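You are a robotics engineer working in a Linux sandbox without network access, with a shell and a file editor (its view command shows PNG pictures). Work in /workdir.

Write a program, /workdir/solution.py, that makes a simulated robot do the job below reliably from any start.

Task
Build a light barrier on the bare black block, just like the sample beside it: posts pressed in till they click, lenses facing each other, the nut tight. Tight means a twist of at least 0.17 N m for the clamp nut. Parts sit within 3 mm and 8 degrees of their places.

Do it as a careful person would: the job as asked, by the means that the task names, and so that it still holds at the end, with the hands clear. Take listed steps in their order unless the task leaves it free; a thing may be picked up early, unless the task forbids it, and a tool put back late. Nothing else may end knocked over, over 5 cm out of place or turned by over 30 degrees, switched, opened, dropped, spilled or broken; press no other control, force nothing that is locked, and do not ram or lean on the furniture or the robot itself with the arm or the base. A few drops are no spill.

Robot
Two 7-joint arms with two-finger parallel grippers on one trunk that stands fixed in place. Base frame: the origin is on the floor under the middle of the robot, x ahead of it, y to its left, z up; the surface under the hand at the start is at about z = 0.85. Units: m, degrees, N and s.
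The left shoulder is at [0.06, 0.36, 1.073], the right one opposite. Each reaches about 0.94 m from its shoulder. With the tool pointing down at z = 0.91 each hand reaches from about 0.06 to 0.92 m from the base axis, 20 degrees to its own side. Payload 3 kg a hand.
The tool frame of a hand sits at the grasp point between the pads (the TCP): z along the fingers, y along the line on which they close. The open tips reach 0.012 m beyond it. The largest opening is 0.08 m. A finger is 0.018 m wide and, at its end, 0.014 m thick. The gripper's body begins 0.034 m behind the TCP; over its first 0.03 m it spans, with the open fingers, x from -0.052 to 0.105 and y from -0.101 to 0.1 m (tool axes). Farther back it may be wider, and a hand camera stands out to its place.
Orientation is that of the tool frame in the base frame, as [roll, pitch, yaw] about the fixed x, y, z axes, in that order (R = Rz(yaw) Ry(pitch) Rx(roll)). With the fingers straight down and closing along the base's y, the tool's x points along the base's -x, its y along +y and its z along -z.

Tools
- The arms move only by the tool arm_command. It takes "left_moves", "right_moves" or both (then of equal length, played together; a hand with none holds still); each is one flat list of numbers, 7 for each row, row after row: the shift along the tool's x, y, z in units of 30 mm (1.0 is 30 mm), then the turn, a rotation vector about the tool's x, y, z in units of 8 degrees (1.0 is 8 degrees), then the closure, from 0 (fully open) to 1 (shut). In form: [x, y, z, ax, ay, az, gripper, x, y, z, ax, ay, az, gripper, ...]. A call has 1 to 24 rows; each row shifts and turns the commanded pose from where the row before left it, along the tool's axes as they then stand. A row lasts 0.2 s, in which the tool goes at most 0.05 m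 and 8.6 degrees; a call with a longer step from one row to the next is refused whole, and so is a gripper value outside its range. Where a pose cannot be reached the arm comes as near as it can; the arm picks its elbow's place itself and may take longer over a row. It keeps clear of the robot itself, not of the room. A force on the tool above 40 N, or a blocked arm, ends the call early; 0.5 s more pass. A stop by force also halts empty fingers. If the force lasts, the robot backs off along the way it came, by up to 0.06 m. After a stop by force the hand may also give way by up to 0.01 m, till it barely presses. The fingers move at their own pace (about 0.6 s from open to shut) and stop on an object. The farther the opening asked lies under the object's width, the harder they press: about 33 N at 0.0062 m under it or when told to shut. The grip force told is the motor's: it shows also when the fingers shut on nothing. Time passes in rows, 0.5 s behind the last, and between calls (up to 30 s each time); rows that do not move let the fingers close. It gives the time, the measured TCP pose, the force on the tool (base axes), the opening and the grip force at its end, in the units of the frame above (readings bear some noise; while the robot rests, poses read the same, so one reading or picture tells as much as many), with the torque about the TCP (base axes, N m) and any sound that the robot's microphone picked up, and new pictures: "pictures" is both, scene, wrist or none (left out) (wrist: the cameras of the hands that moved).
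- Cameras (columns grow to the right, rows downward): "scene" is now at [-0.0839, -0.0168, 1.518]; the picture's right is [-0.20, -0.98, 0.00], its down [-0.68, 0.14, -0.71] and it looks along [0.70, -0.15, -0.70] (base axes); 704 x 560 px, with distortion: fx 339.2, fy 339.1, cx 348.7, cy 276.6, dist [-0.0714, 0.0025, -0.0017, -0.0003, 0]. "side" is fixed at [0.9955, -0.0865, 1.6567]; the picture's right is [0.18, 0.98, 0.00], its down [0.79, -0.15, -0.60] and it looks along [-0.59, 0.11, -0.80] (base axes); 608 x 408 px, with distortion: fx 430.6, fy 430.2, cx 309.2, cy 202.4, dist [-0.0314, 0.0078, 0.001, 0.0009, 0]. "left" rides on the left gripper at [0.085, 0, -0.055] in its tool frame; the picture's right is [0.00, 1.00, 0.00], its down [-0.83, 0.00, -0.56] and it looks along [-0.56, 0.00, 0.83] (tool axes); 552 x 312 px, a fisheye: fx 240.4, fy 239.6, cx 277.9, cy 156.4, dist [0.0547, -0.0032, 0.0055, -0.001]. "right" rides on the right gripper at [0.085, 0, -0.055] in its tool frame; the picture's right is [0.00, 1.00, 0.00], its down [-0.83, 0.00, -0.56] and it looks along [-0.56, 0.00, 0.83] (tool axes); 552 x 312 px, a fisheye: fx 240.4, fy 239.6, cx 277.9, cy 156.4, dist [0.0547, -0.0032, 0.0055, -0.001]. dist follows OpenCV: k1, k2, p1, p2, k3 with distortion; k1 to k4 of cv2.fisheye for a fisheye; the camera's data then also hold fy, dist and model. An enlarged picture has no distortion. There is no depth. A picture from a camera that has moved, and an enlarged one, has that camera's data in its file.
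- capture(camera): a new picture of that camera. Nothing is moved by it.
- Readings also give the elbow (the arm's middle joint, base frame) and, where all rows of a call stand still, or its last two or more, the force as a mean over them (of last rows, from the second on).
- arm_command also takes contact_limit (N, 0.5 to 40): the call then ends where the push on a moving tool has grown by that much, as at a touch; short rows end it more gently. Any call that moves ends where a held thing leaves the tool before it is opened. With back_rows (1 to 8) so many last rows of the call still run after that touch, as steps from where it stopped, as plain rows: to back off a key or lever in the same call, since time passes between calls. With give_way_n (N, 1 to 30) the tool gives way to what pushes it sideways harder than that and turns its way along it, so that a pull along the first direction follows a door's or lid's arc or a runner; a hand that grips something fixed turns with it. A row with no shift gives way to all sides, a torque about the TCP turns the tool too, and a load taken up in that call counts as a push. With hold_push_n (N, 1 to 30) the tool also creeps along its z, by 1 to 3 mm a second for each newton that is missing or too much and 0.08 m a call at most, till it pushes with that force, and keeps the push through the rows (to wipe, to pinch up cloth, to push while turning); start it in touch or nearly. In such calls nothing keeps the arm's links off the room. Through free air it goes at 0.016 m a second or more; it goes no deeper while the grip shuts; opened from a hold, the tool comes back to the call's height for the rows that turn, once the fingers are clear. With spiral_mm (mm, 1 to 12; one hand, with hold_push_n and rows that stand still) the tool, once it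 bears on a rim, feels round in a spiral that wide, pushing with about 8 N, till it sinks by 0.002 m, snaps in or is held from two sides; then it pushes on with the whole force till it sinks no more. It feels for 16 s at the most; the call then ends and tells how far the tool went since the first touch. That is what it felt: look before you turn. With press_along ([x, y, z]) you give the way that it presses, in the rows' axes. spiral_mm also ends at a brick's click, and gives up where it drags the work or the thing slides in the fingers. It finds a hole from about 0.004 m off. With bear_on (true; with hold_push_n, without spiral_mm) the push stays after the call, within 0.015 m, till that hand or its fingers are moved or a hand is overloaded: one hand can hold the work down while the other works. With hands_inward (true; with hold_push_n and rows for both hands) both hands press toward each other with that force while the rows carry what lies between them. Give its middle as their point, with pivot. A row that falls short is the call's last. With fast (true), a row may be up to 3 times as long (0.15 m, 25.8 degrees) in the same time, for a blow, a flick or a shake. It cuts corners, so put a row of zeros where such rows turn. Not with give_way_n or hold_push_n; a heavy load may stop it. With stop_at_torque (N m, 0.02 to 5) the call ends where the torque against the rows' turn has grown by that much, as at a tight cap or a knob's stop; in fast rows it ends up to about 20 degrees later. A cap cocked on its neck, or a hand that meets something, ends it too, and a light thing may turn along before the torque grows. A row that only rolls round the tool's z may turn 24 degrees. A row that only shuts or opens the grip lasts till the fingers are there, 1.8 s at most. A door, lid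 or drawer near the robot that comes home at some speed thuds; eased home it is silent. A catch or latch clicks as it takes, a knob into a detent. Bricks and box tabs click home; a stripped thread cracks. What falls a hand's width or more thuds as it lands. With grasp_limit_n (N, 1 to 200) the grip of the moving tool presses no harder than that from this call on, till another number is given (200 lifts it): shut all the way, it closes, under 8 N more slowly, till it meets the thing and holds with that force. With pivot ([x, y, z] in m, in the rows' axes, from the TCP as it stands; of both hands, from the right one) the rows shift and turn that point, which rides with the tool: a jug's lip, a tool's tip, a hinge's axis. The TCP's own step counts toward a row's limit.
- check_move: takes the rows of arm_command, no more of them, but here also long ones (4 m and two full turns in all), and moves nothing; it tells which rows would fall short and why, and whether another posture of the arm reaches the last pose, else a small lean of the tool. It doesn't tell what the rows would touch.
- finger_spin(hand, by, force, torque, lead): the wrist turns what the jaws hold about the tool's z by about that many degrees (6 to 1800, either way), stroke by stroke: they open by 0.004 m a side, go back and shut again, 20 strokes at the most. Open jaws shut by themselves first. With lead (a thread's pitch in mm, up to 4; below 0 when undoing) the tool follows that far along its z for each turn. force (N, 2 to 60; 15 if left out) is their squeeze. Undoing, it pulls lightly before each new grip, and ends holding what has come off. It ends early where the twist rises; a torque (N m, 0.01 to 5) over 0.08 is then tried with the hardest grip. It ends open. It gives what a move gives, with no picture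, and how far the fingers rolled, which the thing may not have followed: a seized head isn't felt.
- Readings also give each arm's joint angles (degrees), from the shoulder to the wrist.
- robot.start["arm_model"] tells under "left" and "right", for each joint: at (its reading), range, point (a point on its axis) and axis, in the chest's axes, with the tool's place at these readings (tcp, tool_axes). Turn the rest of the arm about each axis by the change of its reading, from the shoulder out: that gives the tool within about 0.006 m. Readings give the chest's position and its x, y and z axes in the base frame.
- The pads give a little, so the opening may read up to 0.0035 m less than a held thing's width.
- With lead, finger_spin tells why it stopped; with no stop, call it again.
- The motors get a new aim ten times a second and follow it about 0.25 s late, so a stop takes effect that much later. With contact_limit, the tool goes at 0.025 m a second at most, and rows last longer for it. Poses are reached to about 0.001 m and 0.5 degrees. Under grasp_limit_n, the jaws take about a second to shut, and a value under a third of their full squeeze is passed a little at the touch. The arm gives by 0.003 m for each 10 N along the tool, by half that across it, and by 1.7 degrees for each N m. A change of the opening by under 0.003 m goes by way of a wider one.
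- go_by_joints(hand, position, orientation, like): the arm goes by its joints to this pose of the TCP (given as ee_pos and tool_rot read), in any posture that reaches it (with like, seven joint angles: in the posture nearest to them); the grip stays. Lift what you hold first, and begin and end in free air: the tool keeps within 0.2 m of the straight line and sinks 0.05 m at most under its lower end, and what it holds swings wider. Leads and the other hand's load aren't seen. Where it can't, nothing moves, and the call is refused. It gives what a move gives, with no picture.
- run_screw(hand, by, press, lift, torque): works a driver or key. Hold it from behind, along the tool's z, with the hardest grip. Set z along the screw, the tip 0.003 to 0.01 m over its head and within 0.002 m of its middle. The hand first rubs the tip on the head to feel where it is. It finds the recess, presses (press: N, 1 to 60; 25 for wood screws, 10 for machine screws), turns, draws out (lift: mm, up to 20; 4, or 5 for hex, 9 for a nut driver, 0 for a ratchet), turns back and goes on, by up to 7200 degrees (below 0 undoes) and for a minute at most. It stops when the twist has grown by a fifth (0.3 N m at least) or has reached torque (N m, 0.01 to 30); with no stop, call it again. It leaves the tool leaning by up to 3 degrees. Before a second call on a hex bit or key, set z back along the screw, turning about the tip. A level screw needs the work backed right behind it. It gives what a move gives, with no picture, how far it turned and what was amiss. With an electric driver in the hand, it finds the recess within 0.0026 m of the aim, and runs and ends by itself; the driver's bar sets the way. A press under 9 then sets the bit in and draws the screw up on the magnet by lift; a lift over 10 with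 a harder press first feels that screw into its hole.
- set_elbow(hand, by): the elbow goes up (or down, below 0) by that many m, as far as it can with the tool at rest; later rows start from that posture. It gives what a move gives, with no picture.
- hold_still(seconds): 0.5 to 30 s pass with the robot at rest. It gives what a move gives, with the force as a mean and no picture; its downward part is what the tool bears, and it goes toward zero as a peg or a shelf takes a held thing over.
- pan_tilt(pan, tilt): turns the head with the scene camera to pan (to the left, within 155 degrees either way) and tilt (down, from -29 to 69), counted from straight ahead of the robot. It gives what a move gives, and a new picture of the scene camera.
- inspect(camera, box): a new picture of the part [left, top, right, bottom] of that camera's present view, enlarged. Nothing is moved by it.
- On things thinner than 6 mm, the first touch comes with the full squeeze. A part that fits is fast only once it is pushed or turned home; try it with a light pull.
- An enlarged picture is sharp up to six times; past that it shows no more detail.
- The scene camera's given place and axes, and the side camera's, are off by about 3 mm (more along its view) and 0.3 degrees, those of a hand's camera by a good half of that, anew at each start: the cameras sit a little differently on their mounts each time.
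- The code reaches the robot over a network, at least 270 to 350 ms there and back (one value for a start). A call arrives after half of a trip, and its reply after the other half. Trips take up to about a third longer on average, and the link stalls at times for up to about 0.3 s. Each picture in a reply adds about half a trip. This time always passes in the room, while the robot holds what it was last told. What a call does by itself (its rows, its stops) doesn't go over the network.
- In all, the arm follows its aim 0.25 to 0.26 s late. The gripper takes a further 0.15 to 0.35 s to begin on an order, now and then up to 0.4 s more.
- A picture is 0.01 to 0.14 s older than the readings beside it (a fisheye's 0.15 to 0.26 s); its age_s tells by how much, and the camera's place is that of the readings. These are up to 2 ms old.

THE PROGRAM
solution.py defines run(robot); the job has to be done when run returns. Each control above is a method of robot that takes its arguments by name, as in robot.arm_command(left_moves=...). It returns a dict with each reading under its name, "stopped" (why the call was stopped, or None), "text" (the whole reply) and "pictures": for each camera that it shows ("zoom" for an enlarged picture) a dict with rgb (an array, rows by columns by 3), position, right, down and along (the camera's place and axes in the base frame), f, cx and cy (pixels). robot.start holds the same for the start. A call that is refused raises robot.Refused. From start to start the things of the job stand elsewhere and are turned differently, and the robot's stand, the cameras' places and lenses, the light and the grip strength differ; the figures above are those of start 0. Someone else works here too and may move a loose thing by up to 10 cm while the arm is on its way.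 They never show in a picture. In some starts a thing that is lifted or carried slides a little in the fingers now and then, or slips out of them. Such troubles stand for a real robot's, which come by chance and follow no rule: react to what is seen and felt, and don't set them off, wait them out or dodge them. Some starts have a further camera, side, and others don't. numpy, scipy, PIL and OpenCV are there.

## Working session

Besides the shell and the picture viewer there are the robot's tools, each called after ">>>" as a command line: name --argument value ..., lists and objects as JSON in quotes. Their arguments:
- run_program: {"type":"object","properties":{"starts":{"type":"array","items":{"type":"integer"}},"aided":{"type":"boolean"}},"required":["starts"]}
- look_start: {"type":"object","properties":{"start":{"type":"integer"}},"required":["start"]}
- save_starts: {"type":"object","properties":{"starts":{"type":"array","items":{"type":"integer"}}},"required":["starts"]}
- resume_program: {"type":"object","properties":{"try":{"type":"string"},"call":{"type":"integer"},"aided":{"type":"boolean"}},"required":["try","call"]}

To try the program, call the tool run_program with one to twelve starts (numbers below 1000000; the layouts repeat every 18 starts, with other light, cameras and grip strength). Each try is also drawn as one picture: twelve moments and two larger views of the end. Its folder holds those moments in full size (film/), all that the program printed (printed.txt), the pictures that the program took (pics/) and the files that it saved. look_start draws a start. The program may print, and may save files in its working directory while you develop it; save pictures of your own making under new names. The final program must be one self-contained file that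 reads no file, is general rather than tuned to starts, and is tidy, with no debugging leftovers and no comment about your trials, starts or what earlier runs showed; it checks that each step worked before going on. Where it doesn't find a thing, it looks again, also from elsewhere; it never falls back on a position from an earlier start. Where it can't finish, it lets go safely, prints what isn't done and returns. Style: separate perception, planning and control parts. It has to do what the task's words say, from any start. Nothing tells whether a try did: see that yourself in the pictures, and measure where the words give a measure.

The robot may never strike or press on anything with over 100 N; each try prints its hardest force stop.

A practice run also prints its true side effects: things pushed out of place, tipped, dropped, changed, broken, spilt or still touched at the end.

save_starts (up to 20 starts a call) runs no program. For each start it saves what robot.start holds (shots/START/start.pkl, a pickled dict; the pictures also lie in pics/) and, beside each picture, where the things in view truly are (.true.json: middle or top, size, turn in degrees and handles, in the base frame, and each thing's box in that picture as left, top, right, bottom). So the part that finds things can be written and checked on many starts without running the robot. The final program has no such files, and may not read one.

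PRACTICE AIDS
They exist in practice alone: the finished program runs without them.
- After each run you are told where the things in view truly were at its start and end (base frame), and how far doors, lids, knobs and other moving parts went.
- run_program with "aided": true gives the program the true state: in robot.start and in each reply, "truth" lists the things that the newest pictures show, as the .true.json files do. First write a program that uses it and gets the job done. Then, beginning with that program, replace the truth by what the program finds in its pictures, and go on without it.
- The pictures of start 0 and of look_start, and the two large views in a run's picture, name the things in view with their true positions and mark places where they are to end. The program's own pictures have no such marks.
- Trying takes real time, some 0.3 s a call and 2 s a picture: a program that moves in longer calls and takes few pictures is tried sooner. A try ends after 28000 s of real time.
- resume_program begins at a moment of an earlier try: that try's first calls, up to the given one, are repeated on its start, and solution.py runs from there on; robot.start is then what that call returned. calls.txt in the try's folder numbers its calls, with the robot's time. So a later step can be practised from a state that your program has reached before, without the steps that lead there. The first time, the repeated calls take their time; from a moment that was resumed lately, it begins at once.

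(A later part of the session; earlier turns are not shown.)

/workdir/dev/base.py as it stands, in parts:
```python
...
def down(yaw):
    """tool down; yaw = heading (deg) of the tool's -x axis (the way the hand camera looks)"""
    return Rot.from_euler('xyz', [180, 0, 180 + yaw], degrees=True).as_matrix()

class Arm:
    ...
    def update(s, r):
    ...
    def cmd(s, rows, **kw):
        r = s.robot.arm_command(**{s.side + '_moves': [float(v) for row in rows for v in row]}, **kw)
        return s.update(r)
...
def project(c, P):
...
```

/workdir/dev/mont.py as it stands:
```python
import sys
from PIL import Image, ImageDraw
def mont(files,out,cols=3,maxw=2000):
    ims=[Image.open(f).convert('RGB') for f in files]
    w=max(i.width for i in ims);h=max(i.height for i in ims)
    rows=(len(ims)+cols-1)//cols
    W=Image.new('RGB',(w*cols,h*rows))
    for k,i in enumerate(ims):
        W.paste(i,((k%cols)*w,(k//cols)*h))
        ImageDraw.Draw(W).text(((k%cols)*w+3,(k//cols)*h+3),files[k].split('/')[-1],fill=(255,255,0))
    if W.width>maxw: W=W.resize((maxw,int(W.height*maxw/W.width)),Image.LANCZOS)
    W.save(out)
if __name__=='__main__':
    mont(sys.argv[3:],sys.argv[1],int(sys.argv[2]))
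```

View /workdir/pics/a.png

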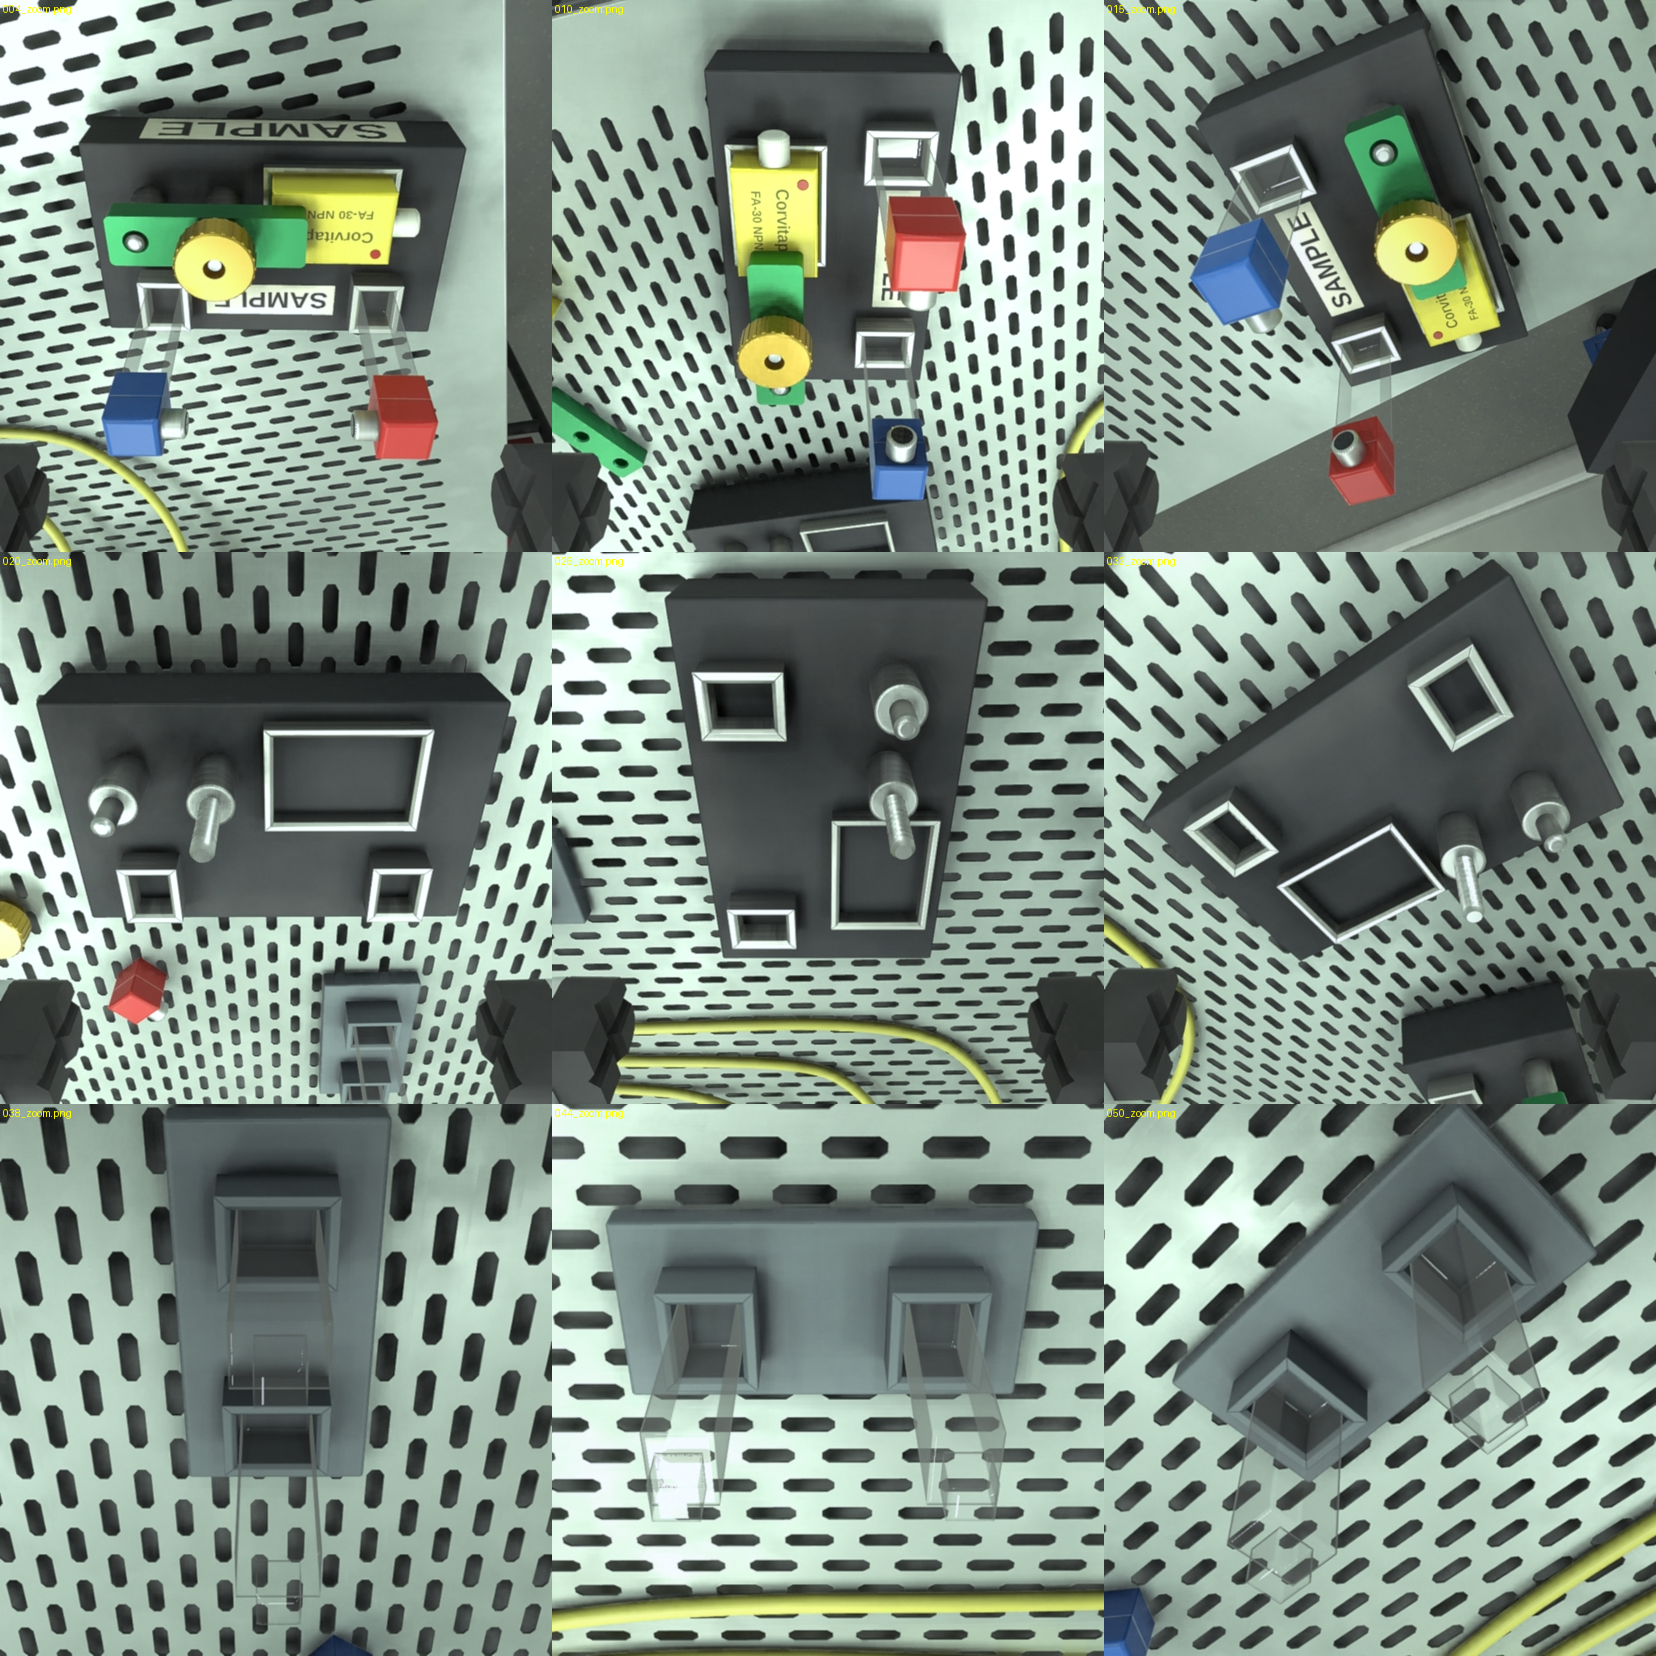

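View /workdir/pics/b.png

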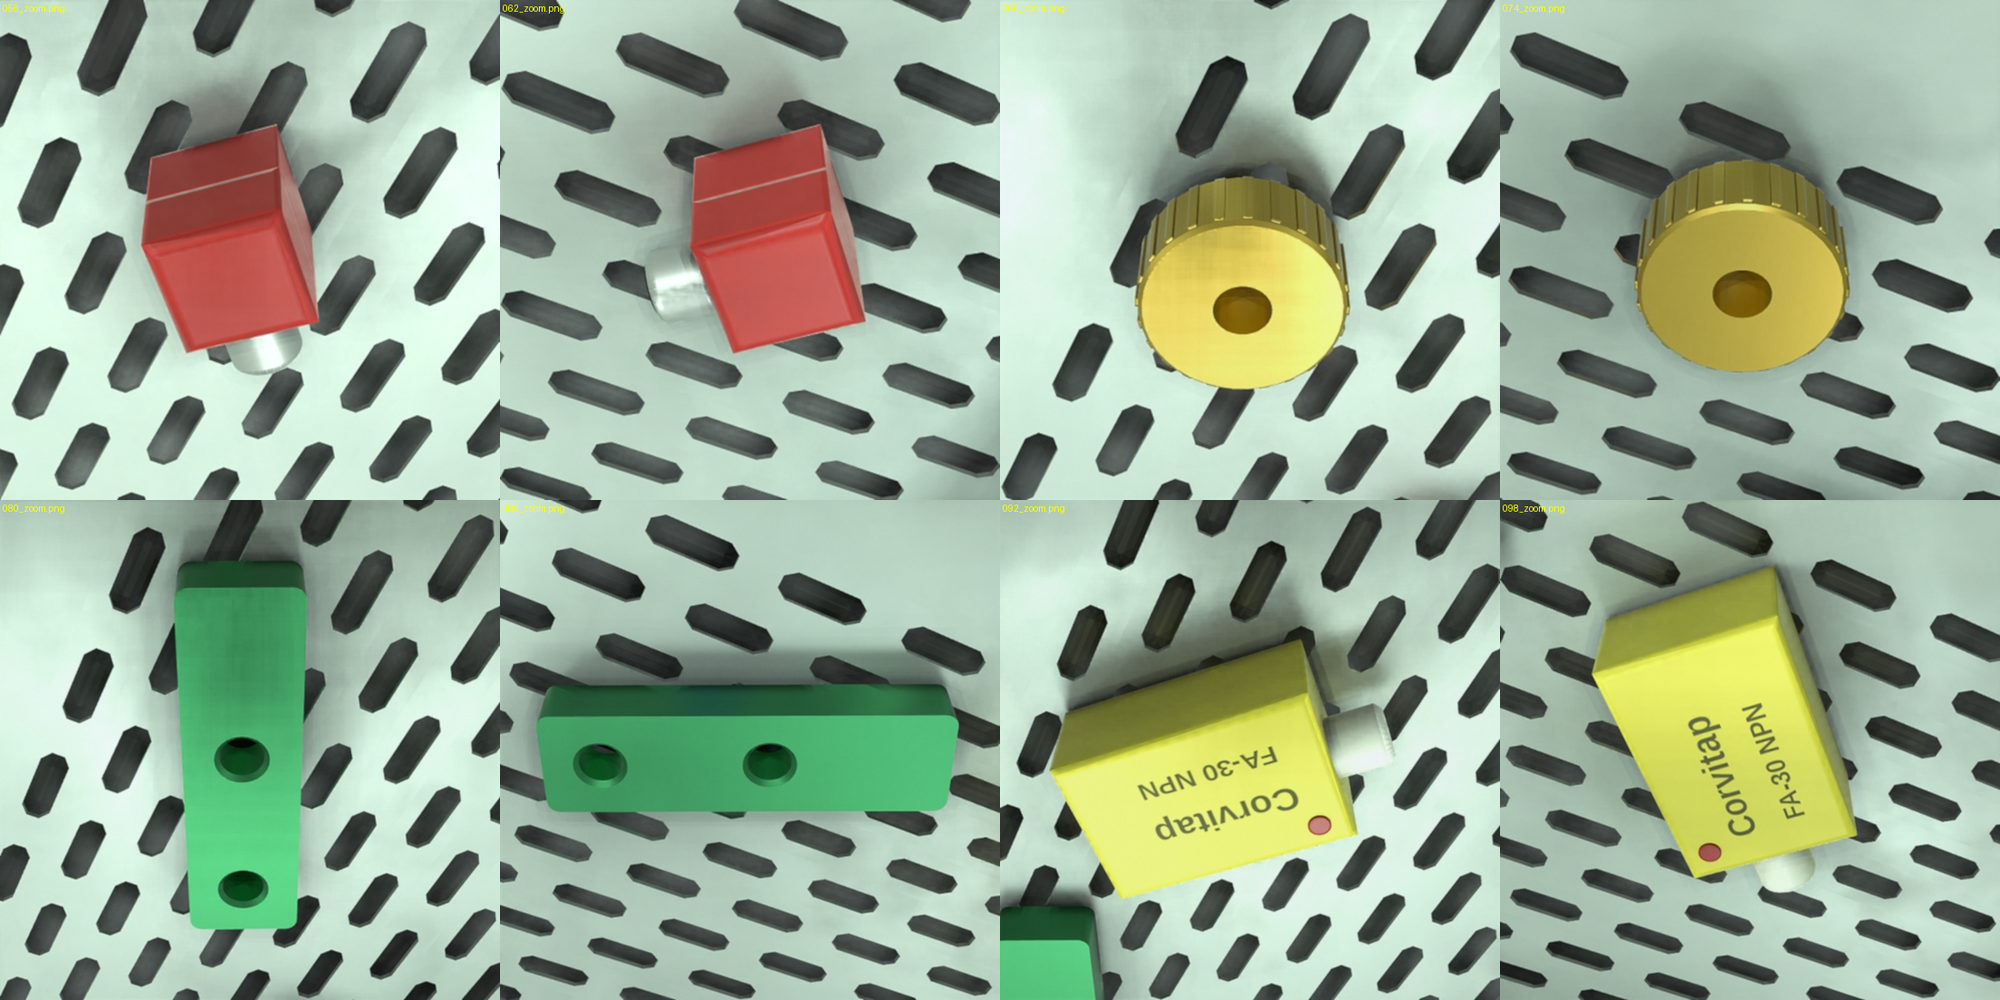

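```bash
cd /workdir; cat > dev/tri.py <<'EOF'
import pickle, numpy as np, sys
sys.path.insert(0,'dev')
from base import *
from scipy.optimize import least_squares
log=pickle.load(open('runs/003_start0/log.pkl','rb'))
obs={
 'top--':{3:(510,151),4:(379,404)},'top+-':{3:(38,151),4:(436,47),5:(520,250)},'top++':{3:(92,364),4:(114,47),5:(406,20)},'top-+':{3:(459,364),4:(173,404),5:(42,274)},
 'pk+-':{3:(263,177),4:(388,269),5:(341,341)},'pk--':{3:(434,177),4:(372,376),5:(233,391)},'pk-+':{3:(417,278),4:(281,376),5:(173,335)},'pk++':{3:(266,278),4:(279,269),5:(288,272)},
 'sb+-':{3:(117,317),4:(233,121),5:(410,163)},'sb--':{3:(180,317),4:(234,189),5:(349,199)},'sb-+':{3:(183,370),4:(150,189),5:(304,131)},'sb++':{3:(126,370),4:(141,121),5:(366,92)},
 'sr+-':{3:(369,316),4:(243,357),5:(176,298)},'sr--':{3:(432,316),4:(245,396),5:(133,323)},'sr-+':{3:(420,369),4:(179,396),5:(80,277)},'sr++':{3:(367,369),4:(175,357),5:(124,249)},
 'studtop':{3:(203,301),4:(350,298),5:(370,364)},'pintop':{3:(103,276),4:(353,178),5:(452,293)},'studcol':{3:(210,251),4:(341,248),5:(359,309)},'pincol':{3:(113,253),4:(349,157),5:(442,268)},
}
def corr(c,x):
    c=dict(c); A=np.stack([c['right'],c['down'],c['along']],1)
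    c['position']=c['position']+A@x[:3]; A=A@Rot.from_rotvec(x[3:6]).as_matrix()
    c['right'],c['down'],c['along']=A.T; return c
names=list(obs)
def res(x):
    r=[]
    for i,n in enumerate(names):
        for k,uv in obs[n].items(): r+=list(project(corr(log[k],x),x[6+3*i:9+3*i])[0]-uv)
    return np.r_[r,x[:3]/0.002,x[3:6]/0.003]
x0=np.r_[np.zeros(6),np.tile([0.49,0.044,0.88],len(names))]
s=least_squares(res,x0,loss='soft_l1',x_scale=1e-3)
print(s.x[:3]*1e3,np.degrees(s.x[3:6]),np.std(s.fun))
P={n:s.x[6+3*i:9+3*i] for i,n in enumerate(names)}
c=np.mean([P[n] for n in names[:4]],0); ex=P['top+-']+P['top++']-P['top--']-P['top-+']; a=np.arctan2(ex[1],ex[0]); print(c,np.degrees(a))
R=Rot.from_euler('z',a).as_matrix()
for n in names: print(n,np.round(R.T@(P[n]-[c[0],c[1],0.85])*1e3,1))
EOF
python3 dev/tri.py
```

```text
[-0.14124995 -0.05185888 -0.62105794] [0.02622035 0.00619214 0.00921189] 0.9650929674368901
[0.49117017 0.0425802  0.87871879] -135.78713782236846
top-- [-63.6 -38.7  29. ]
top+- [ 63.4 -39.2  28.4]
top++ [64.  39.2 27.9]
top-+ [-63.8  38.7  29.6]
pk+- [  2.5 -33.9  35.1]
pk-- [-42.6 -33.5  34.5]
pk-+ [-42.7  -1.4  34.6]
pk++ [ 2.5 -1.4 34.7]
sb+- [48.5 10.4 37.6]
sb-- [30.  10.8 37.3]
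sb-+ [30.5 33.2 37.4]
sb++ [48.4 33.  37.3]
sr+- [-29.9  11.   37.6]
sr-- [-48.4  11.   37.6]
sr-+ [-48.2  33.6  37.9]
sr++ [-30.6  33.3  37.6]
studtop [ 16.4 -17.7  67.7]
pintop [ 42.1 -17.6  57.2]
studcol [ 16.6 -17.7  45.7]
pincol [ 42.4 -17.7  46.2]
```

```bash
cd /workdir; cat > dev/ex3.py <<'EOF'
def run(robot):
    T = {t['name']: t for t in robot.start['truth']}
    log = []
    def zoom(cam, c, P, half, tag):
        u, v = project(c, np.array(P))[0]
        H, W = c['rgb'].shape[:2]
        box = [int(max(0, u - half)), int(max(0, v - half)), int(min(W, u + half)), int(min(H, v + half))]
        r = robot.inspect(camera=cam, box=box)
        z = r['pictures']['zoom']; z['tag'] = tag; z['p'] = r['left_ee_pos']; z['rot'] = r['left_tool_rot']
        log.append(z)
    L = Arm(robot, 'left')
    pc, Rc = L.p.copy(), L.R.copy()
    def go(p, R, **kw):
        nonlocal pc, Rc
        rows = L.rows(p, R, p0=pc, R0=Rc)
        for i in range(0, len(rows), 24): r = L.cmd(rows[i:i+24], **kw)
        pc, Rc = np.array(p, float), R
        print('t', r['t'], 'err mm', np.round((L.p - pc) * 1e3, 1), 'deg', np.round(np.degrees(Rot.from_matrix(L.R @ Rc.T).as_rotvec()), 2), L.F, r['stopped'])
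        return r
    P = np.array([0.49, 0.044, 1.0])
    go(P, down(0))
    for k in range(3):
        r = L.update(robot.hold_still(seconds=0.5)); print('hold', np.round((L.p - pc) * 1e3, 1))
    for k in range(3): go(P, down(0))
    for d in [[1,0,0]]*4 + [[-1,0,0]]*4 + [[0,1,0]]*3 + [[0,-1,0]]*3 + [[0,0,-1]]*3+[[0,0,1]]*3+[[20,0,0],[-20,0,0],[0,20,0],[0,-20,0]]:
        P = P + np.array(d) * 0.0005
        print(d, end=' '); go(P, down(0))
    for yaw in (0, 90):
        go(P, down(yaw))
        zoom('scene', robot.start['pictures']['scene'], P + [0, 0, 0.05], 75, 'hand')
        zoom('side', robot.start['pictures']['side'], P + [0, 0, 0.05], 95, 'hand')
    def view(P, yaw, dist, half, tag, tilt=0, roll=0):
        R = down(yaw) @ Rot.from_euler('yx', [tilt, roll], degrees=True).as_matrix()
        cam = np.array([0.085, 0, -0.055]); al = np.array([-0.5626, 0, 0.8267])
        p = np.array(P) - R @ (cam + al * dist)
        r = go(p, R)
        c = dict(robot.start['pictures']['left']); A = L.R @ np.array([[0,1,0],[-.8267,0,-.5626],[-.5626,0,.8267]]).T
        c['position'] = L.p + L.R @ cam; c['right'], c['down'], c['along'] = A.T
        zoom('left', c, P, half, tag)
    B = np.array(T['barrier block']['centre'])
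    for yaw, dist, tilt, roll in [(44, .17, 0, 0), (44, .27, 0, 0), (-46, .2, 25, 0), (-46, .22, -25, 0), (-46, .22, 0, 20), (-136, .2, 0, 0), (-136, .2, 25, 0), (-200, .2, 0, 0)]:
        view(B, yaw, dist, 18 / dist, 'block', tilt, roll)
    go(L.p + [0, 0, 0.06], down(-100))
    go(L.p, down(-45))
    H = np.array(T['post holder']['centre']) + [0, 0, 0.025]
    view(H, -45, .2, 60, 'holder', -25)
    view(H, 0, .2, 60, 'holder', -25)
    view(H, 45, .2, 60, 'holder', -25)
    go(L.p + [0, 0, 0.06], down(32))
    S = np.array(T['sample barrier']['centre'])
    view(S, 32, .24, 80, 'sample', -25)
    view(S, 32, .24, 80, 'sample', 25)
    pickle.dump(log, open('log.pkl', 'wb'))
EOF
cat dev/base.py dev/ex3.py > solution.py
```

```text
(no output)
```

>>> run_program --starts '[0]' --aided true

```text
start 0: the program crashed; ended at 37 s after 33 calls; force stops 0; side effects: none; picture: runs/004_start0/film.png
truly, at the start (base frame, m): barrier block middle [0.491, 0.044, 0.884], turned -136.0 degrees; sender head middle [0.521, -0.072, 0.86], turned -3.0 degrees; receiver head middle [0.731, -0.104, 0.86], turned 8.0 degrees; fibre amplifier middle [0.297, 0.101, 0.859], turned -91.0 degrees; clamp strap middle [0.351, 0.044, 0.854], turned -20.0 degrees; acrylic post middle [0.607, -0.013, 0.888], turned -45.0 degrees; acrylic post middle [0.641, -0.046, 0.888], turned -45.0 degrees; clamp nut middle [0.453, -0.08, 0.857], turned -53.0 degrees; controller power switch middle [0.664, 0.382, 0.973], turned to 18.0 degrees (shut -18.0, open 18.0); zero button middle [0.732, 0.308, 0.959], slid to -0.0 (shut 0.0, open 0.003); bulb test button middle [0.778, 0.262, 0.959], slid to -0.0 (shut 0.0, open 0.003); seat cable plug middle [0.665, 0.266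, 0.878], turned -45.0 degrees; gate cable plug middle [0.618, 0.314, 0.878], turned -45.0 degrees; holder cable plug middle [0.713, 0.218, 0.878], turned -45.0 degrees; post holder middle [0.624, -0.03, 0.86], turned -45.0 degrees; sample barrier middle [0.389, 0.215, 0.9], turned -58.0 degrees
truly, at the end (base frame, m): barrier block middle [0.491, 0.044, 0.884], turned -136.0 degrees; sender head middle [0.521, -0.072, 0.86], turned -3.0 degrees; receiver head middle [0.731, -0.104, 0.86], turned 8.0 degrees; fibre amplifier middle [0.297, 0.101, 0.859], turned -91.0 degrees; clamp strap middle [0.351, 0.044, 0.854], turned -20.0 degrees; acrylic post middle [0.607, -0.013, 0.888], turned -45.0 degrees; acrylic post middle [0.641, -0.046, 0.888], turned -45.0 degrees; clamp nut middle [0.453, -0.08, 0.857], turned -53.0 degrees; post holder middle [0.624, -0.03, 0.86], turned -45.0 degrees; sample barrier middle [0.389, 0.215, 0.9], turned -58.0 degrees; seat cable plug middle [0.665, 0.266, 0.878], turned -45.0 degrees; holder cable plug middle [0.713, 0.218, 0.878], turned -45.0 degrees; gate cable plug middle [0.618, 0.314, 0.878], turned -45.0 degrees; holder sensor cable middle [0.802, 0.025, 0.861]; zero button middle [0.732, 0.308, 0.959], slid to -0.0 (shut 0.0, open 0.003); gate sensor cable middle [0.817, -0.015, 0.857]
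truly, parts that move: controller power switch turns from -18 (shut) to 18 (open) degrees: 18 at the start, 18 to 18 on the way, 18 at the end; zero button slides from 0 (shut) to 3 (open) mm: -0 at the start, -0 to -0 on the way, -0 at the end; bulb test button slides from 0 (shut) to 3 (open) mm: -0 at the start, -0 to -0 on the way, -0 at the end
  0.1] None
[1, 0, 0] t 13.9 err mm [ 0.8  0.2 -0.1] deg [-0.   0.   0.1] [-0.5  0.1  0.1] None
[-1, 0, 0] t 14.9 err mm [0.4 0.4 0.4] deg [-0.   0.   0.1] [0.7 0.4 0.5] None
[-1, 0, 0] t 16.0 err mm [-0.2  0.6  0.2] deg [-0.   0.   0.1] [ 0.1 -0.1  0.5] None
[-1, 0, 0] t 17.1 err mm [0.3 0.6 0.2] deg [-0.   0.   0.1] [ 0.2 -0.5  0. ] None
[-1, 0, 0] t 18.2 err mm [-0.5 -0.1  0.4] deg [0. 0. 0.] [-0.4  0.   0.4] None
[0, 1, 0] t 19.2 err mm [-0.2  0.3  0.3] deg [-0.   0.   0.1] [ 0.5  0.2 -0.5] None
[0, 1, 0] t 20.4 err mm [-0.1 -0.3 -0.5] deg [0. 0. 0.] [-0.1 -0.2  0.2] None
[0, 1, 0] t 21.4 err mm [ 0.   0.4 -0.6] deg [-0.   0.   0.1] [-0.2  0.4  0. ] None
[0, -1, 0] t 22.5 err mm [-0.2 -0.4 -0.5] deg [0. 0. 0.] [1.  0.2 0.1] None
[0, -1, 0] t 23.5 err mm [-0.2  0.2 -0.6] deg [-0.   0.   0.1] [-0.9  0.2  0.9] None
[0, -1, 0] t 24.6 err mm [-0.2  0.7 -0.5] deg [-0.   0.   0.1] [0.5 0.1 0.3] None
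[0, 0, -1] t 25.7 err mm [-0.2  0.7 -0.1] deg [-0.   0.   0.1] [ 0.7 -0.1 -0.4] None
[0, 0, -1] t 26.8 err mm [-0.4 -0.3 -0.5] deg [0. 0. 0.] [-0.2  0.9 -0.6] None
[0, 0, -1] t 27.9 err mm [-0.2 -0.1 -1.3] deg [0. 0. 0.] [0.1 0.3 0.6] None
[0, 0, 1] t 29.0 err mm [-0.2  0.6 -0.4] deg [-0.   0.   0.1] [-0.1  0.2  0. ] None
[0, 0, 1] t 30.1 err mm [-0.2  0.6 -1. ] deg [-0.   0.   0.1] [-0.7 -0.1  0. ] None
[0, 0, 1] t 31.2 err mm [-0.3 -0.5 -0.7] deg [0. 0. 0.] [ 0.6 -0.7  0.3] None
[20, 0, 0] t 32.2 err mm [-0.3  0.   0.2] deg [-0.   0.   0.1] [-0.5  0.1  0.6] None
[-20, 0, 0] t 33.2 err mm [ 1.  -0.3  0.1] deg [0. 0. 0.] [ 0.8 -0.3 -0.2] None
[0, 20, 0] t 34.3 err mm [ 0.7 -0.3 -0.2] deg [-0.1 -0.   0.1] [-0.1 -0.7  1.2] None
[0, -20, 0] t 35.3 err mm [ 0.7 -0.1  0. ] deg [ 0.1 -0.   0. ] [-0.2 -0.2  0.5] None
t 36.4 err mm [ 0.9  0.1 -0.1] deg [-0.   0.   0.1] [-0.2  0.5 -0.4] None
Traceback (most recent call last):
  File "solution.py", line 89, in run
    zoom('scene', robot.start['pictures']['scene'], P + [0, 0, 0.05], 75, 'hand')
    ~~~~^^^^^^^^^^^^^^^^^^^^^^^^^^^^^^^^^^^^^^^^^^^^^^^^^^^^^^^^^^^^^^^^^^^^^^^^^
  File "solution.py", line 68, in zoom
    z = r['pictures']['zoom']; z['tag'] = tag; z['p'] = r['left_ee_pos']; z['rot'] = r['left_tool_rot']
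                                                        ~^^^^^^^^^^^^^^^
KeyError: 'left_ee_pos'
```

```bash
cd /workdir; cat runs/004_start0/printed.txt; P=runs/004_start0/pics; Z=($(ls $P/*zoom.png)); python3 dev/mont.py pics/a.png 3 ${Z[@]:0:4} ${Z[@]:12:5}
```

```text
t 2.5 err mm [ 2.8  0.  -0.1] deg [0.1 0.  0.1] [-0.3 -0.2 -0.6] None
hold [ 2.8  0.1 -0.1]
hold [ 2.8  0.1 -0.1]
hold [ 2.8  0.1 -0.1]
t 7.7 err mm [ 2.8  0.1 -0.1] deg [-0.   0.   0.1] [0.5 0.5 0.8] None
t 8.7 err mm [ 2.8  0.1 -0.1] deg [-0.   0.   0.1] [1.2 0.6 0. ] None
t 9.8 err mm [ 2.8  0.2 -0.1] deg [-0.   0.   0.1] [ 0.6 -1.   0.5] None
[1, 0, 0] t 10.8 err mm [ 2.3  0.2 -0.1] deg [-0.   0.   0.1] [0.  0.2 0.3] None
[1, 0, 0] t 11.8 err mm [ 1.8  0.2 -0.1] deg [-0.   0.   0.1] [ 0.3 -0.8  0.6] None
[1, 0, 0] t 12.9 err mm [ 1.3  0.2 -0.1] deg [-0.   0.   0.1] [ 0.  -0.2  0.1] None
[1, 0, 0] t 13.9 err mm [ 0.8  0.2 -0.1] deg [-0.   0.   0.1] [-0.5  0.1  0.1] None
[-1, 0, 0] t 14.9 err mm [0.4 0.4 0.4] deg [-0.   0.   0.1] [0.7 0.4 0.5] None
[-1, 0, 0] t 16.0 err mm [-0.2  0.6  0.2] deg [-0.   0.   0.1] [ 0.1 -0.1  0.5] None
[-1, 0, 0] t 17.1 err mm [0.3 0.6 0.2] deg [-0.   0.   0.1] [ 0.2 -0.5  0. ] None
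[-1, 0, 0] t 18.2 err mm [-0.5 -0.1  0.4] deg [0. 0. 0.] [-0.4  0.   0.4] None
[0, 1, 0] t 19.2 err mm [-0.2  0.3  0.3] deg [-0.   0.   0.1] [ 0.5  0.2 -0.5] None
[0, 1, 0] t 20.4 err mm [-0.1 -0.3 -0.5] deg [0. 0. 0.] [-0.1 -0.2  0.2] None
[0, 1, 0] t 21.4 err mm [ 0.   0.4 -0.6] deg [-0.   0.   0.1] [-0.2  0.4  0. ] None
[0, -1, 0] t 22.5 err mm [-0.2 -0.4 -0.5] deg [0. 0. 0.] [1.  0.2 0.1] None
[0, -1, 0] t 23.5 err mm [-0.2  0.2 -0.6] deg [-0.   0.   0.1] [-0.9  0.2  0.9] None
[0, -1, 0] t 24.6 err mm [-0.2  0.7 -0.5] deg [-0.   0.   0.1] [0.5 0.1 0.3] None
[0, 0, -1] t 25.7 err mm [-0.2  0.7 -0.1] deg [-0.   0.   0.1] [ 0.7 -0.1 -0.4] None
[0, 0, -1] t 26.8 err mm [-0.4 -0.3 -0.5] deg [0. 0. 0.] [-0.2  0.9 -0.6] None
[0, 0, -1] t 27.9 err mm [-0.2 -0.1 -1.3] deg [0. 0. 0.] [0.1 0.3 0.6] None
[0, 0, 1] t 29.0 err mm [-0.2  0.6 -0.4] deg [-0.   0.   0.1] [-0.1  0.2  0. ] None
[0, 0, 1] t 30.1 err mm [-0.2  0.6 -1. ] deg [-0.   0.   0.1] [-0.7 -0.1  0. ] None
[0, 0, 1] t 31.2 err mm [-0.3 -0.5 -0.7] deg [0. 0. 0.] [ 0.6 -0.7  0.3] None
[20, 0, 0] t 32.2 err mm [-0.3  0.   0.2] deg [-0.   0.   0.1] [-0.5  0.1  0.6] None
[-20, 0, 0] t 33.2 err mm [ 1.  -0.3  0.1] deg [0. 0. 0.] [ 0.8 -0.3 -0.2] None
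[0, 20, 0] t 34.3 err mm [ 0.7 -0.3 -0.2] deg [-0.1 -0.   0.1] [-0.1 -0.7  1.2] None
[0, -20, 0] t 35.3 err mm [ 0.7 -0.1  0. ] deg [ 0.1 -0.   0. ] [-0.2 -0.2  0.5] None
t 36.4 err mm [ 0.9  0.1 -0.1] deg [-0.   0.   0.1] [-0.2  0.5 -0.4] None
Traceback (most recent call last):
  File "solution.py", line 89, in run
    zoom('scene', robot.start['pictures']['scene'], P + [0, 0, 0.05], 75, 'hand')
    ~~~~^^^^^^^^^^^^^^^^^^^^^^^^^^^^^^^^^^^^^^^^^^^^^^^^^^^^^^^^^^^^^^^^^^^^^^^^^
  File "solution.py", line 68, in zoom
    z = r['pictures']['zoom']; z['tag'] = tag; z['p'] = r['left_ee_pos']; z['rot'] = r['left_tool_rot']
                                                        ~^^^^^^^^^^^^^^^
KeyError: 'left_ee_pos'
```

View /workdir/pics/a.png

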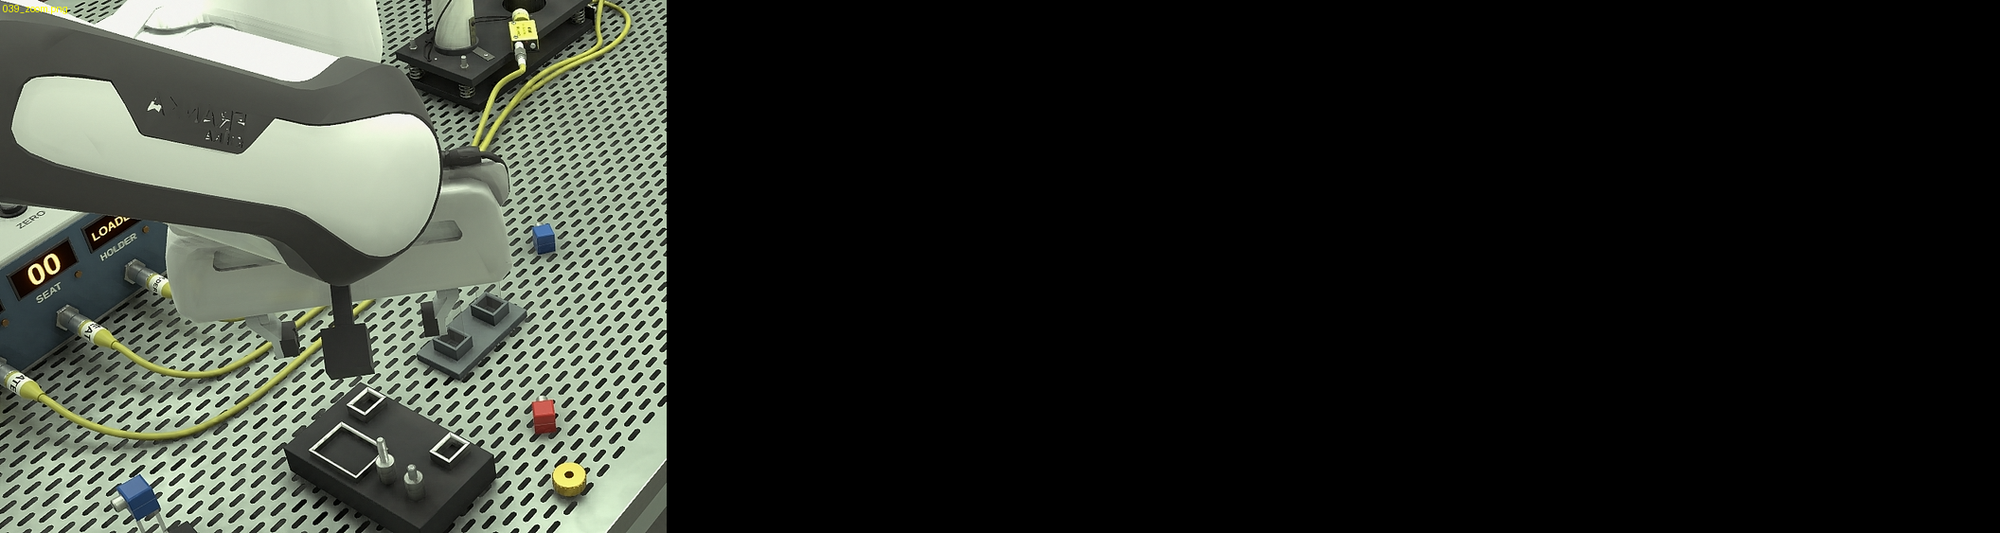

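```bash
cd /workdir; python3 - <<'EOF'
s=open('dev/ex3.py').read()
s=s.replace("z['p'] = r['left_ee_pos']; z['rot'] = r['left_tool_rot']","z['p'] = L.p; z['R'] = L.R")
a=s.index("    for k in range(3):\n        r = L.update"); b=s.index("    for yaw in (0, 90):")
s=s[:a]+s[b:]
open('dev/ex3.py','w').write(s)
EOF
cat dev/base.py dev/ex3.py > solution.py
```

```text
(no output)
```

>>> run_program --starts '[0]' --aided true

```text
start 0: the program ran to its end; ended at 56 s after 36 calls; force stops 0; side effects: none; picture: runs/005_start0/film.png
truly, at the start (base frame, m): barrier block middle [0.491, 0.044, 0.884], turned -136.0 degrees; sender head middle [0.521, -0.072, 0.86], turned -3.0 degrees; receiver head middle [0.731, -0.104, 0.86], turned 8.0 degrees; fibre amplifier middle [0.297, 0.101, 0.859], turned -91.0 degrees; clamp strap middle [0.351, 0.044, 0.854], turned -20.0 degrees; acrylic post middle [0.607, -0.013, 0.888], turned -45.0 degrees; acrylic post middle [0.641, -0.046, 0.888], turned -45.0 degrees; clamp nut middle [0.453, -0.08, 0.857], turned -53.0 degrees; controller power switch middle [0.664, 0.382, 0.973], turned to 18.0 degrees (shut -18.0, open 18.0); zero button middle [0.732, 0.308, 0.959], slid to -0.0 (shut 0.0, open 0.003); bulb test button middle [0.778, 0.262, 0.959], slid to -0.0 (shut 0.0, open 0.003); seat cable plug middle [0.665, 0.266, 0.878], turned -45.0 degrees; gate cable plug middle [0.618, 0.314, 0.878], turned -45.0 degrees; holder cable plug middle [0.713, 0.218, 0.878], turned -45.0 degrees; post holder middle [0.624, -0.03, 0.86], turned -45.0 degrees; sample barrier middle [0.389, 0.215, 0.9], turned -58.0 degrees
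truly, at the end (base frame, m): barrier block middle [0.491, 0.044, 0.884], turned -136.0 degrees; sender head middle [0.521, -0.072, 0.86], turned -3.0 degrees; receiver head middle [0.731, -0.104, 0.86], turned 8.0 degrees; fibre amplifier middle [0.297, 0.101, 0.859], turned -91.0 degrees; clamp strap middle [0.351, 0.044, 0.854], turned -20.0 degrees; acrylic post middle [0.607, -0.013, 0.888], turned -45.0 degrees; acrylic post middle [0.641, -0.046, 0.888], turned -45.0 degrees; clamp nut middle [0.453, -0.08, 0.857], turned -53.0 degrees; controller power switch middle [0.664, 0.382, 0.973], turned to 18.0 degrees (shut -18.0, open 18.0); gate cable plug middle [0.618, 0.314, 0.878], turned -45.0 degrees; sample barrier middle [0.389, 0.215, 0.9], turned -58.0 degrees; seat cable plug middle [0.665, 0.266, 0.878], turned -45.0 degrees; zero button middle [0.732, 0.308, 0.959], slid to -0.0 (shut 0.0, open 0.003); holder cable plug middle [0.713, 0.218, 0.878], turned -45.0 degrees; bulb test button middle [0.778, 0.262, 0.959], slid to -0.0 (shut 0.0, open 0.003); post holder middle [0.624, -0.03, 0.86], turned -45.0 degrees
truly, parts that move: controller power switch turns from -18 (shut) to 18 (open) degrees: 18 at the start, 18 to 18 on the way, 18 at the end; zero button slides from 0 (shut) to 3 (open) mm: -0 at the start, -0 to -0 on the way, -0 at the end; bulb test button slides from 0 (shut) to 3 (open) mm: -0 at the start, -0 to -0 on the way, -0 at the end
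t 2.3 err mm [2.5 0.1 0.1] deg [ 0.1 -0.1  0.1] [-0.3  0.  -0.4] None
t 3.5 err mm [2.4 0.  0. ] deg [-0.   0.   0.1] [-0.2 -0.4 -0.2] None
t 10.3 err mm [ 0.3 -0.4 -0.1] deg [-0.1 -0.1  0. ] [0.3 0.2 0.5] None
t 13.5 err mm [ 0.6 -0.  -0.4] deg [-0.07  0.21 -0.  ] [ 0.1 -0.7  0.6] None
t 15.4 err mm [0.1 0.1 1.2] deg [-0.07 -0.07  0.2 ] [ 0.1 -0.3  1.1] None
t 19.2 err mm [-1.6 -1.1 -0.9] deg [-0.21 -0.07 -0.46] [ 0.  -0.2  0.9] None
t 22.3 err mm [-0.9 -1.4 -0.5] deg [ 0.13 -0.13 -0.12] [0.8 0.  0. ] None
t 24.5 err mm [-1.1 -0.5 -0.7] deg [-0.21  0.22 -0.4 ] [-0.9 -0.6  0.7] None
t 28.4 err mm [-0.3 -0.4 -0.4] deg [ 0.    0.14 -0.3 ] [0.1 0.  0. ] None
t 30.6 err mm [ 0.6 -0.7 -0. ] deg [ 0.27 -0.02 -0.12] [ 0.7 -0.1  0.3] None
t 33.9 err mm [-1.3 -0.6 -0.4] deg [ 0.13  0.06 -0.4 ] [-0.7  0.2 -0.4] None
t 37.8 err mm [-0.1  0.3 -0.4] deg [-0.08  0.12 -0.  ] [-0.1  0.5 -0.1] None
t 40.4 err mm [-0.9 -1.1 -0.8] deg [-0.07  0.07  0.2 ] [0.5 0.1 0.9] None
t 42.1 err mm [-0.6 -1.8 -1.5] deg [-0.06  0.2  -0.18] [-0.1  0.  -0.1] None
t 44.7 err mm [-1.7 -1.6 -0.2] deg [-0.09 -0.1   0.36] [ 0.3 -0.4  0.9] None
t 47.1 err mm [-9.5 20.5 -0.2] deg [  0.06  -0.08 -18.2 ] [-0.1  0.2  0. ] None
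t 49.3 err mm [-2.1 21.7  0.7] deg [ -0.24  -0.21 -18.3 ] [-0.8 -0.1  0.1] None
t 52.0 err mm [79.5 94.2 -1.5] deg [ -0.13  -0.16 -18.38] [ 0.1 -0.2  0.2] None
t 54.9 err mm [93.2 58.5 -0.2] deg [ -0.33   0.08 -18.27] [-0.4  0.   0.2] None
```

```bash
cd /workdir; cat runs/005_start0/printed.txt; P=runs/005_start0/pics; Z=($(ls $P/*zoom.png)); python3 dev/mont.py pics/a.png 3 ${Z[@]:1:3} ${Z[@]:12:5}
```

```text
t 2.3 err mm [2.5 0.1 0.1] deg [ 0.1 -0.1  0.1] [-0.3  0.  -0.4] None
t 3.5 err mm [2.4 0.  0. ] deg [-0.   0.   0.1] [-0.2 -0.4 -0.2] None
t 10.3 err mm [ 0.3 -0.4 -0.1] deg [-0.1 -0.1  0. ] [0.3 0.2 0.5] None
t 13.5 err mm [ 0.6 -0.  -0.4] deg [-0.07  0.21 -0.  ] [ 0.1 -0.7  0.6] None
t 15.4 err mm [0.1 0.1 1.2] deg [-0.07 -0.07  0.2 ] [ 0.1 -0.3  1.1] None
t 19.2 err mm [-1.6 -1.1 -0.9] deg [-0.21 -0.07 -0.46] [ 0.  -0.2  0.9] None
t 22.3 err mm [-0.9 -1.4 -0.5] deg [ 0.13 -0.13 -0.12] [0.8 0.  0. ] None
t 24.5 err mm [-1.1 -0.5 -0.7] deg [-0.21  0.22 -0.4 ] [-0.9 -0.6  0.7] None
t 28.4 err mm [-0.3 -0.4 -0.4] deg [ 0.    0.14 -0.3 ] [0.1 0.  0. ] None
t 30.6 err mm [ 0.6 -0.7 -0. ] deg [ 0.27 -0.02 -0.12] [ 0.7 -0.1  0.3] None
t 33.9 err mm [-1.3 -0.6 -0.4] deg [ 0.13  0.06 -0.4 ] [-0.7  0.2 -0.4] None
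t 37.8 err mm [-0.1  0.3 -0.4] deg [-0.08  0.12 -0.  ] [-0.1  0.5 -0.1] None
t 40.4 err mm [-0.9 -1.1 -0.8] deg [-0.07  0.07  0.2 ] [0.5 0.1 0.9] None
t 42.1 err mm [-0.6 -1.8 -1.5] deg [-0.06  0.2  -0.18] [-0.1  0.  -0.1] None
t 44.7 err mm [-1.7 -1.6 -0.2] deg [-0.09 -0.1   0.36] [ 0.3 -0.4  0.9] None
t 47.1 err mm [-9.5 20.5 -0.2] deg [  0.06  -0.08 -18.2 ] [-0.1  0.2  0. ] None
t 49.3 err mm [-2.1 21.7  0.7] deg [ -0.24  -0.21 -18.3 ] [-0.8 -0.1  0.1] None
t 52.0 err mm [79.5 94.2 -1.5] deg [ -0.13  -0.16 -18.38] [ 0.1 -0.2  0.2] None
t 54.9 err mm [93.2 58.5 -0.2] deg [ -0.33   0.08 -18.27] [-0.4  0.   0.2] None
```

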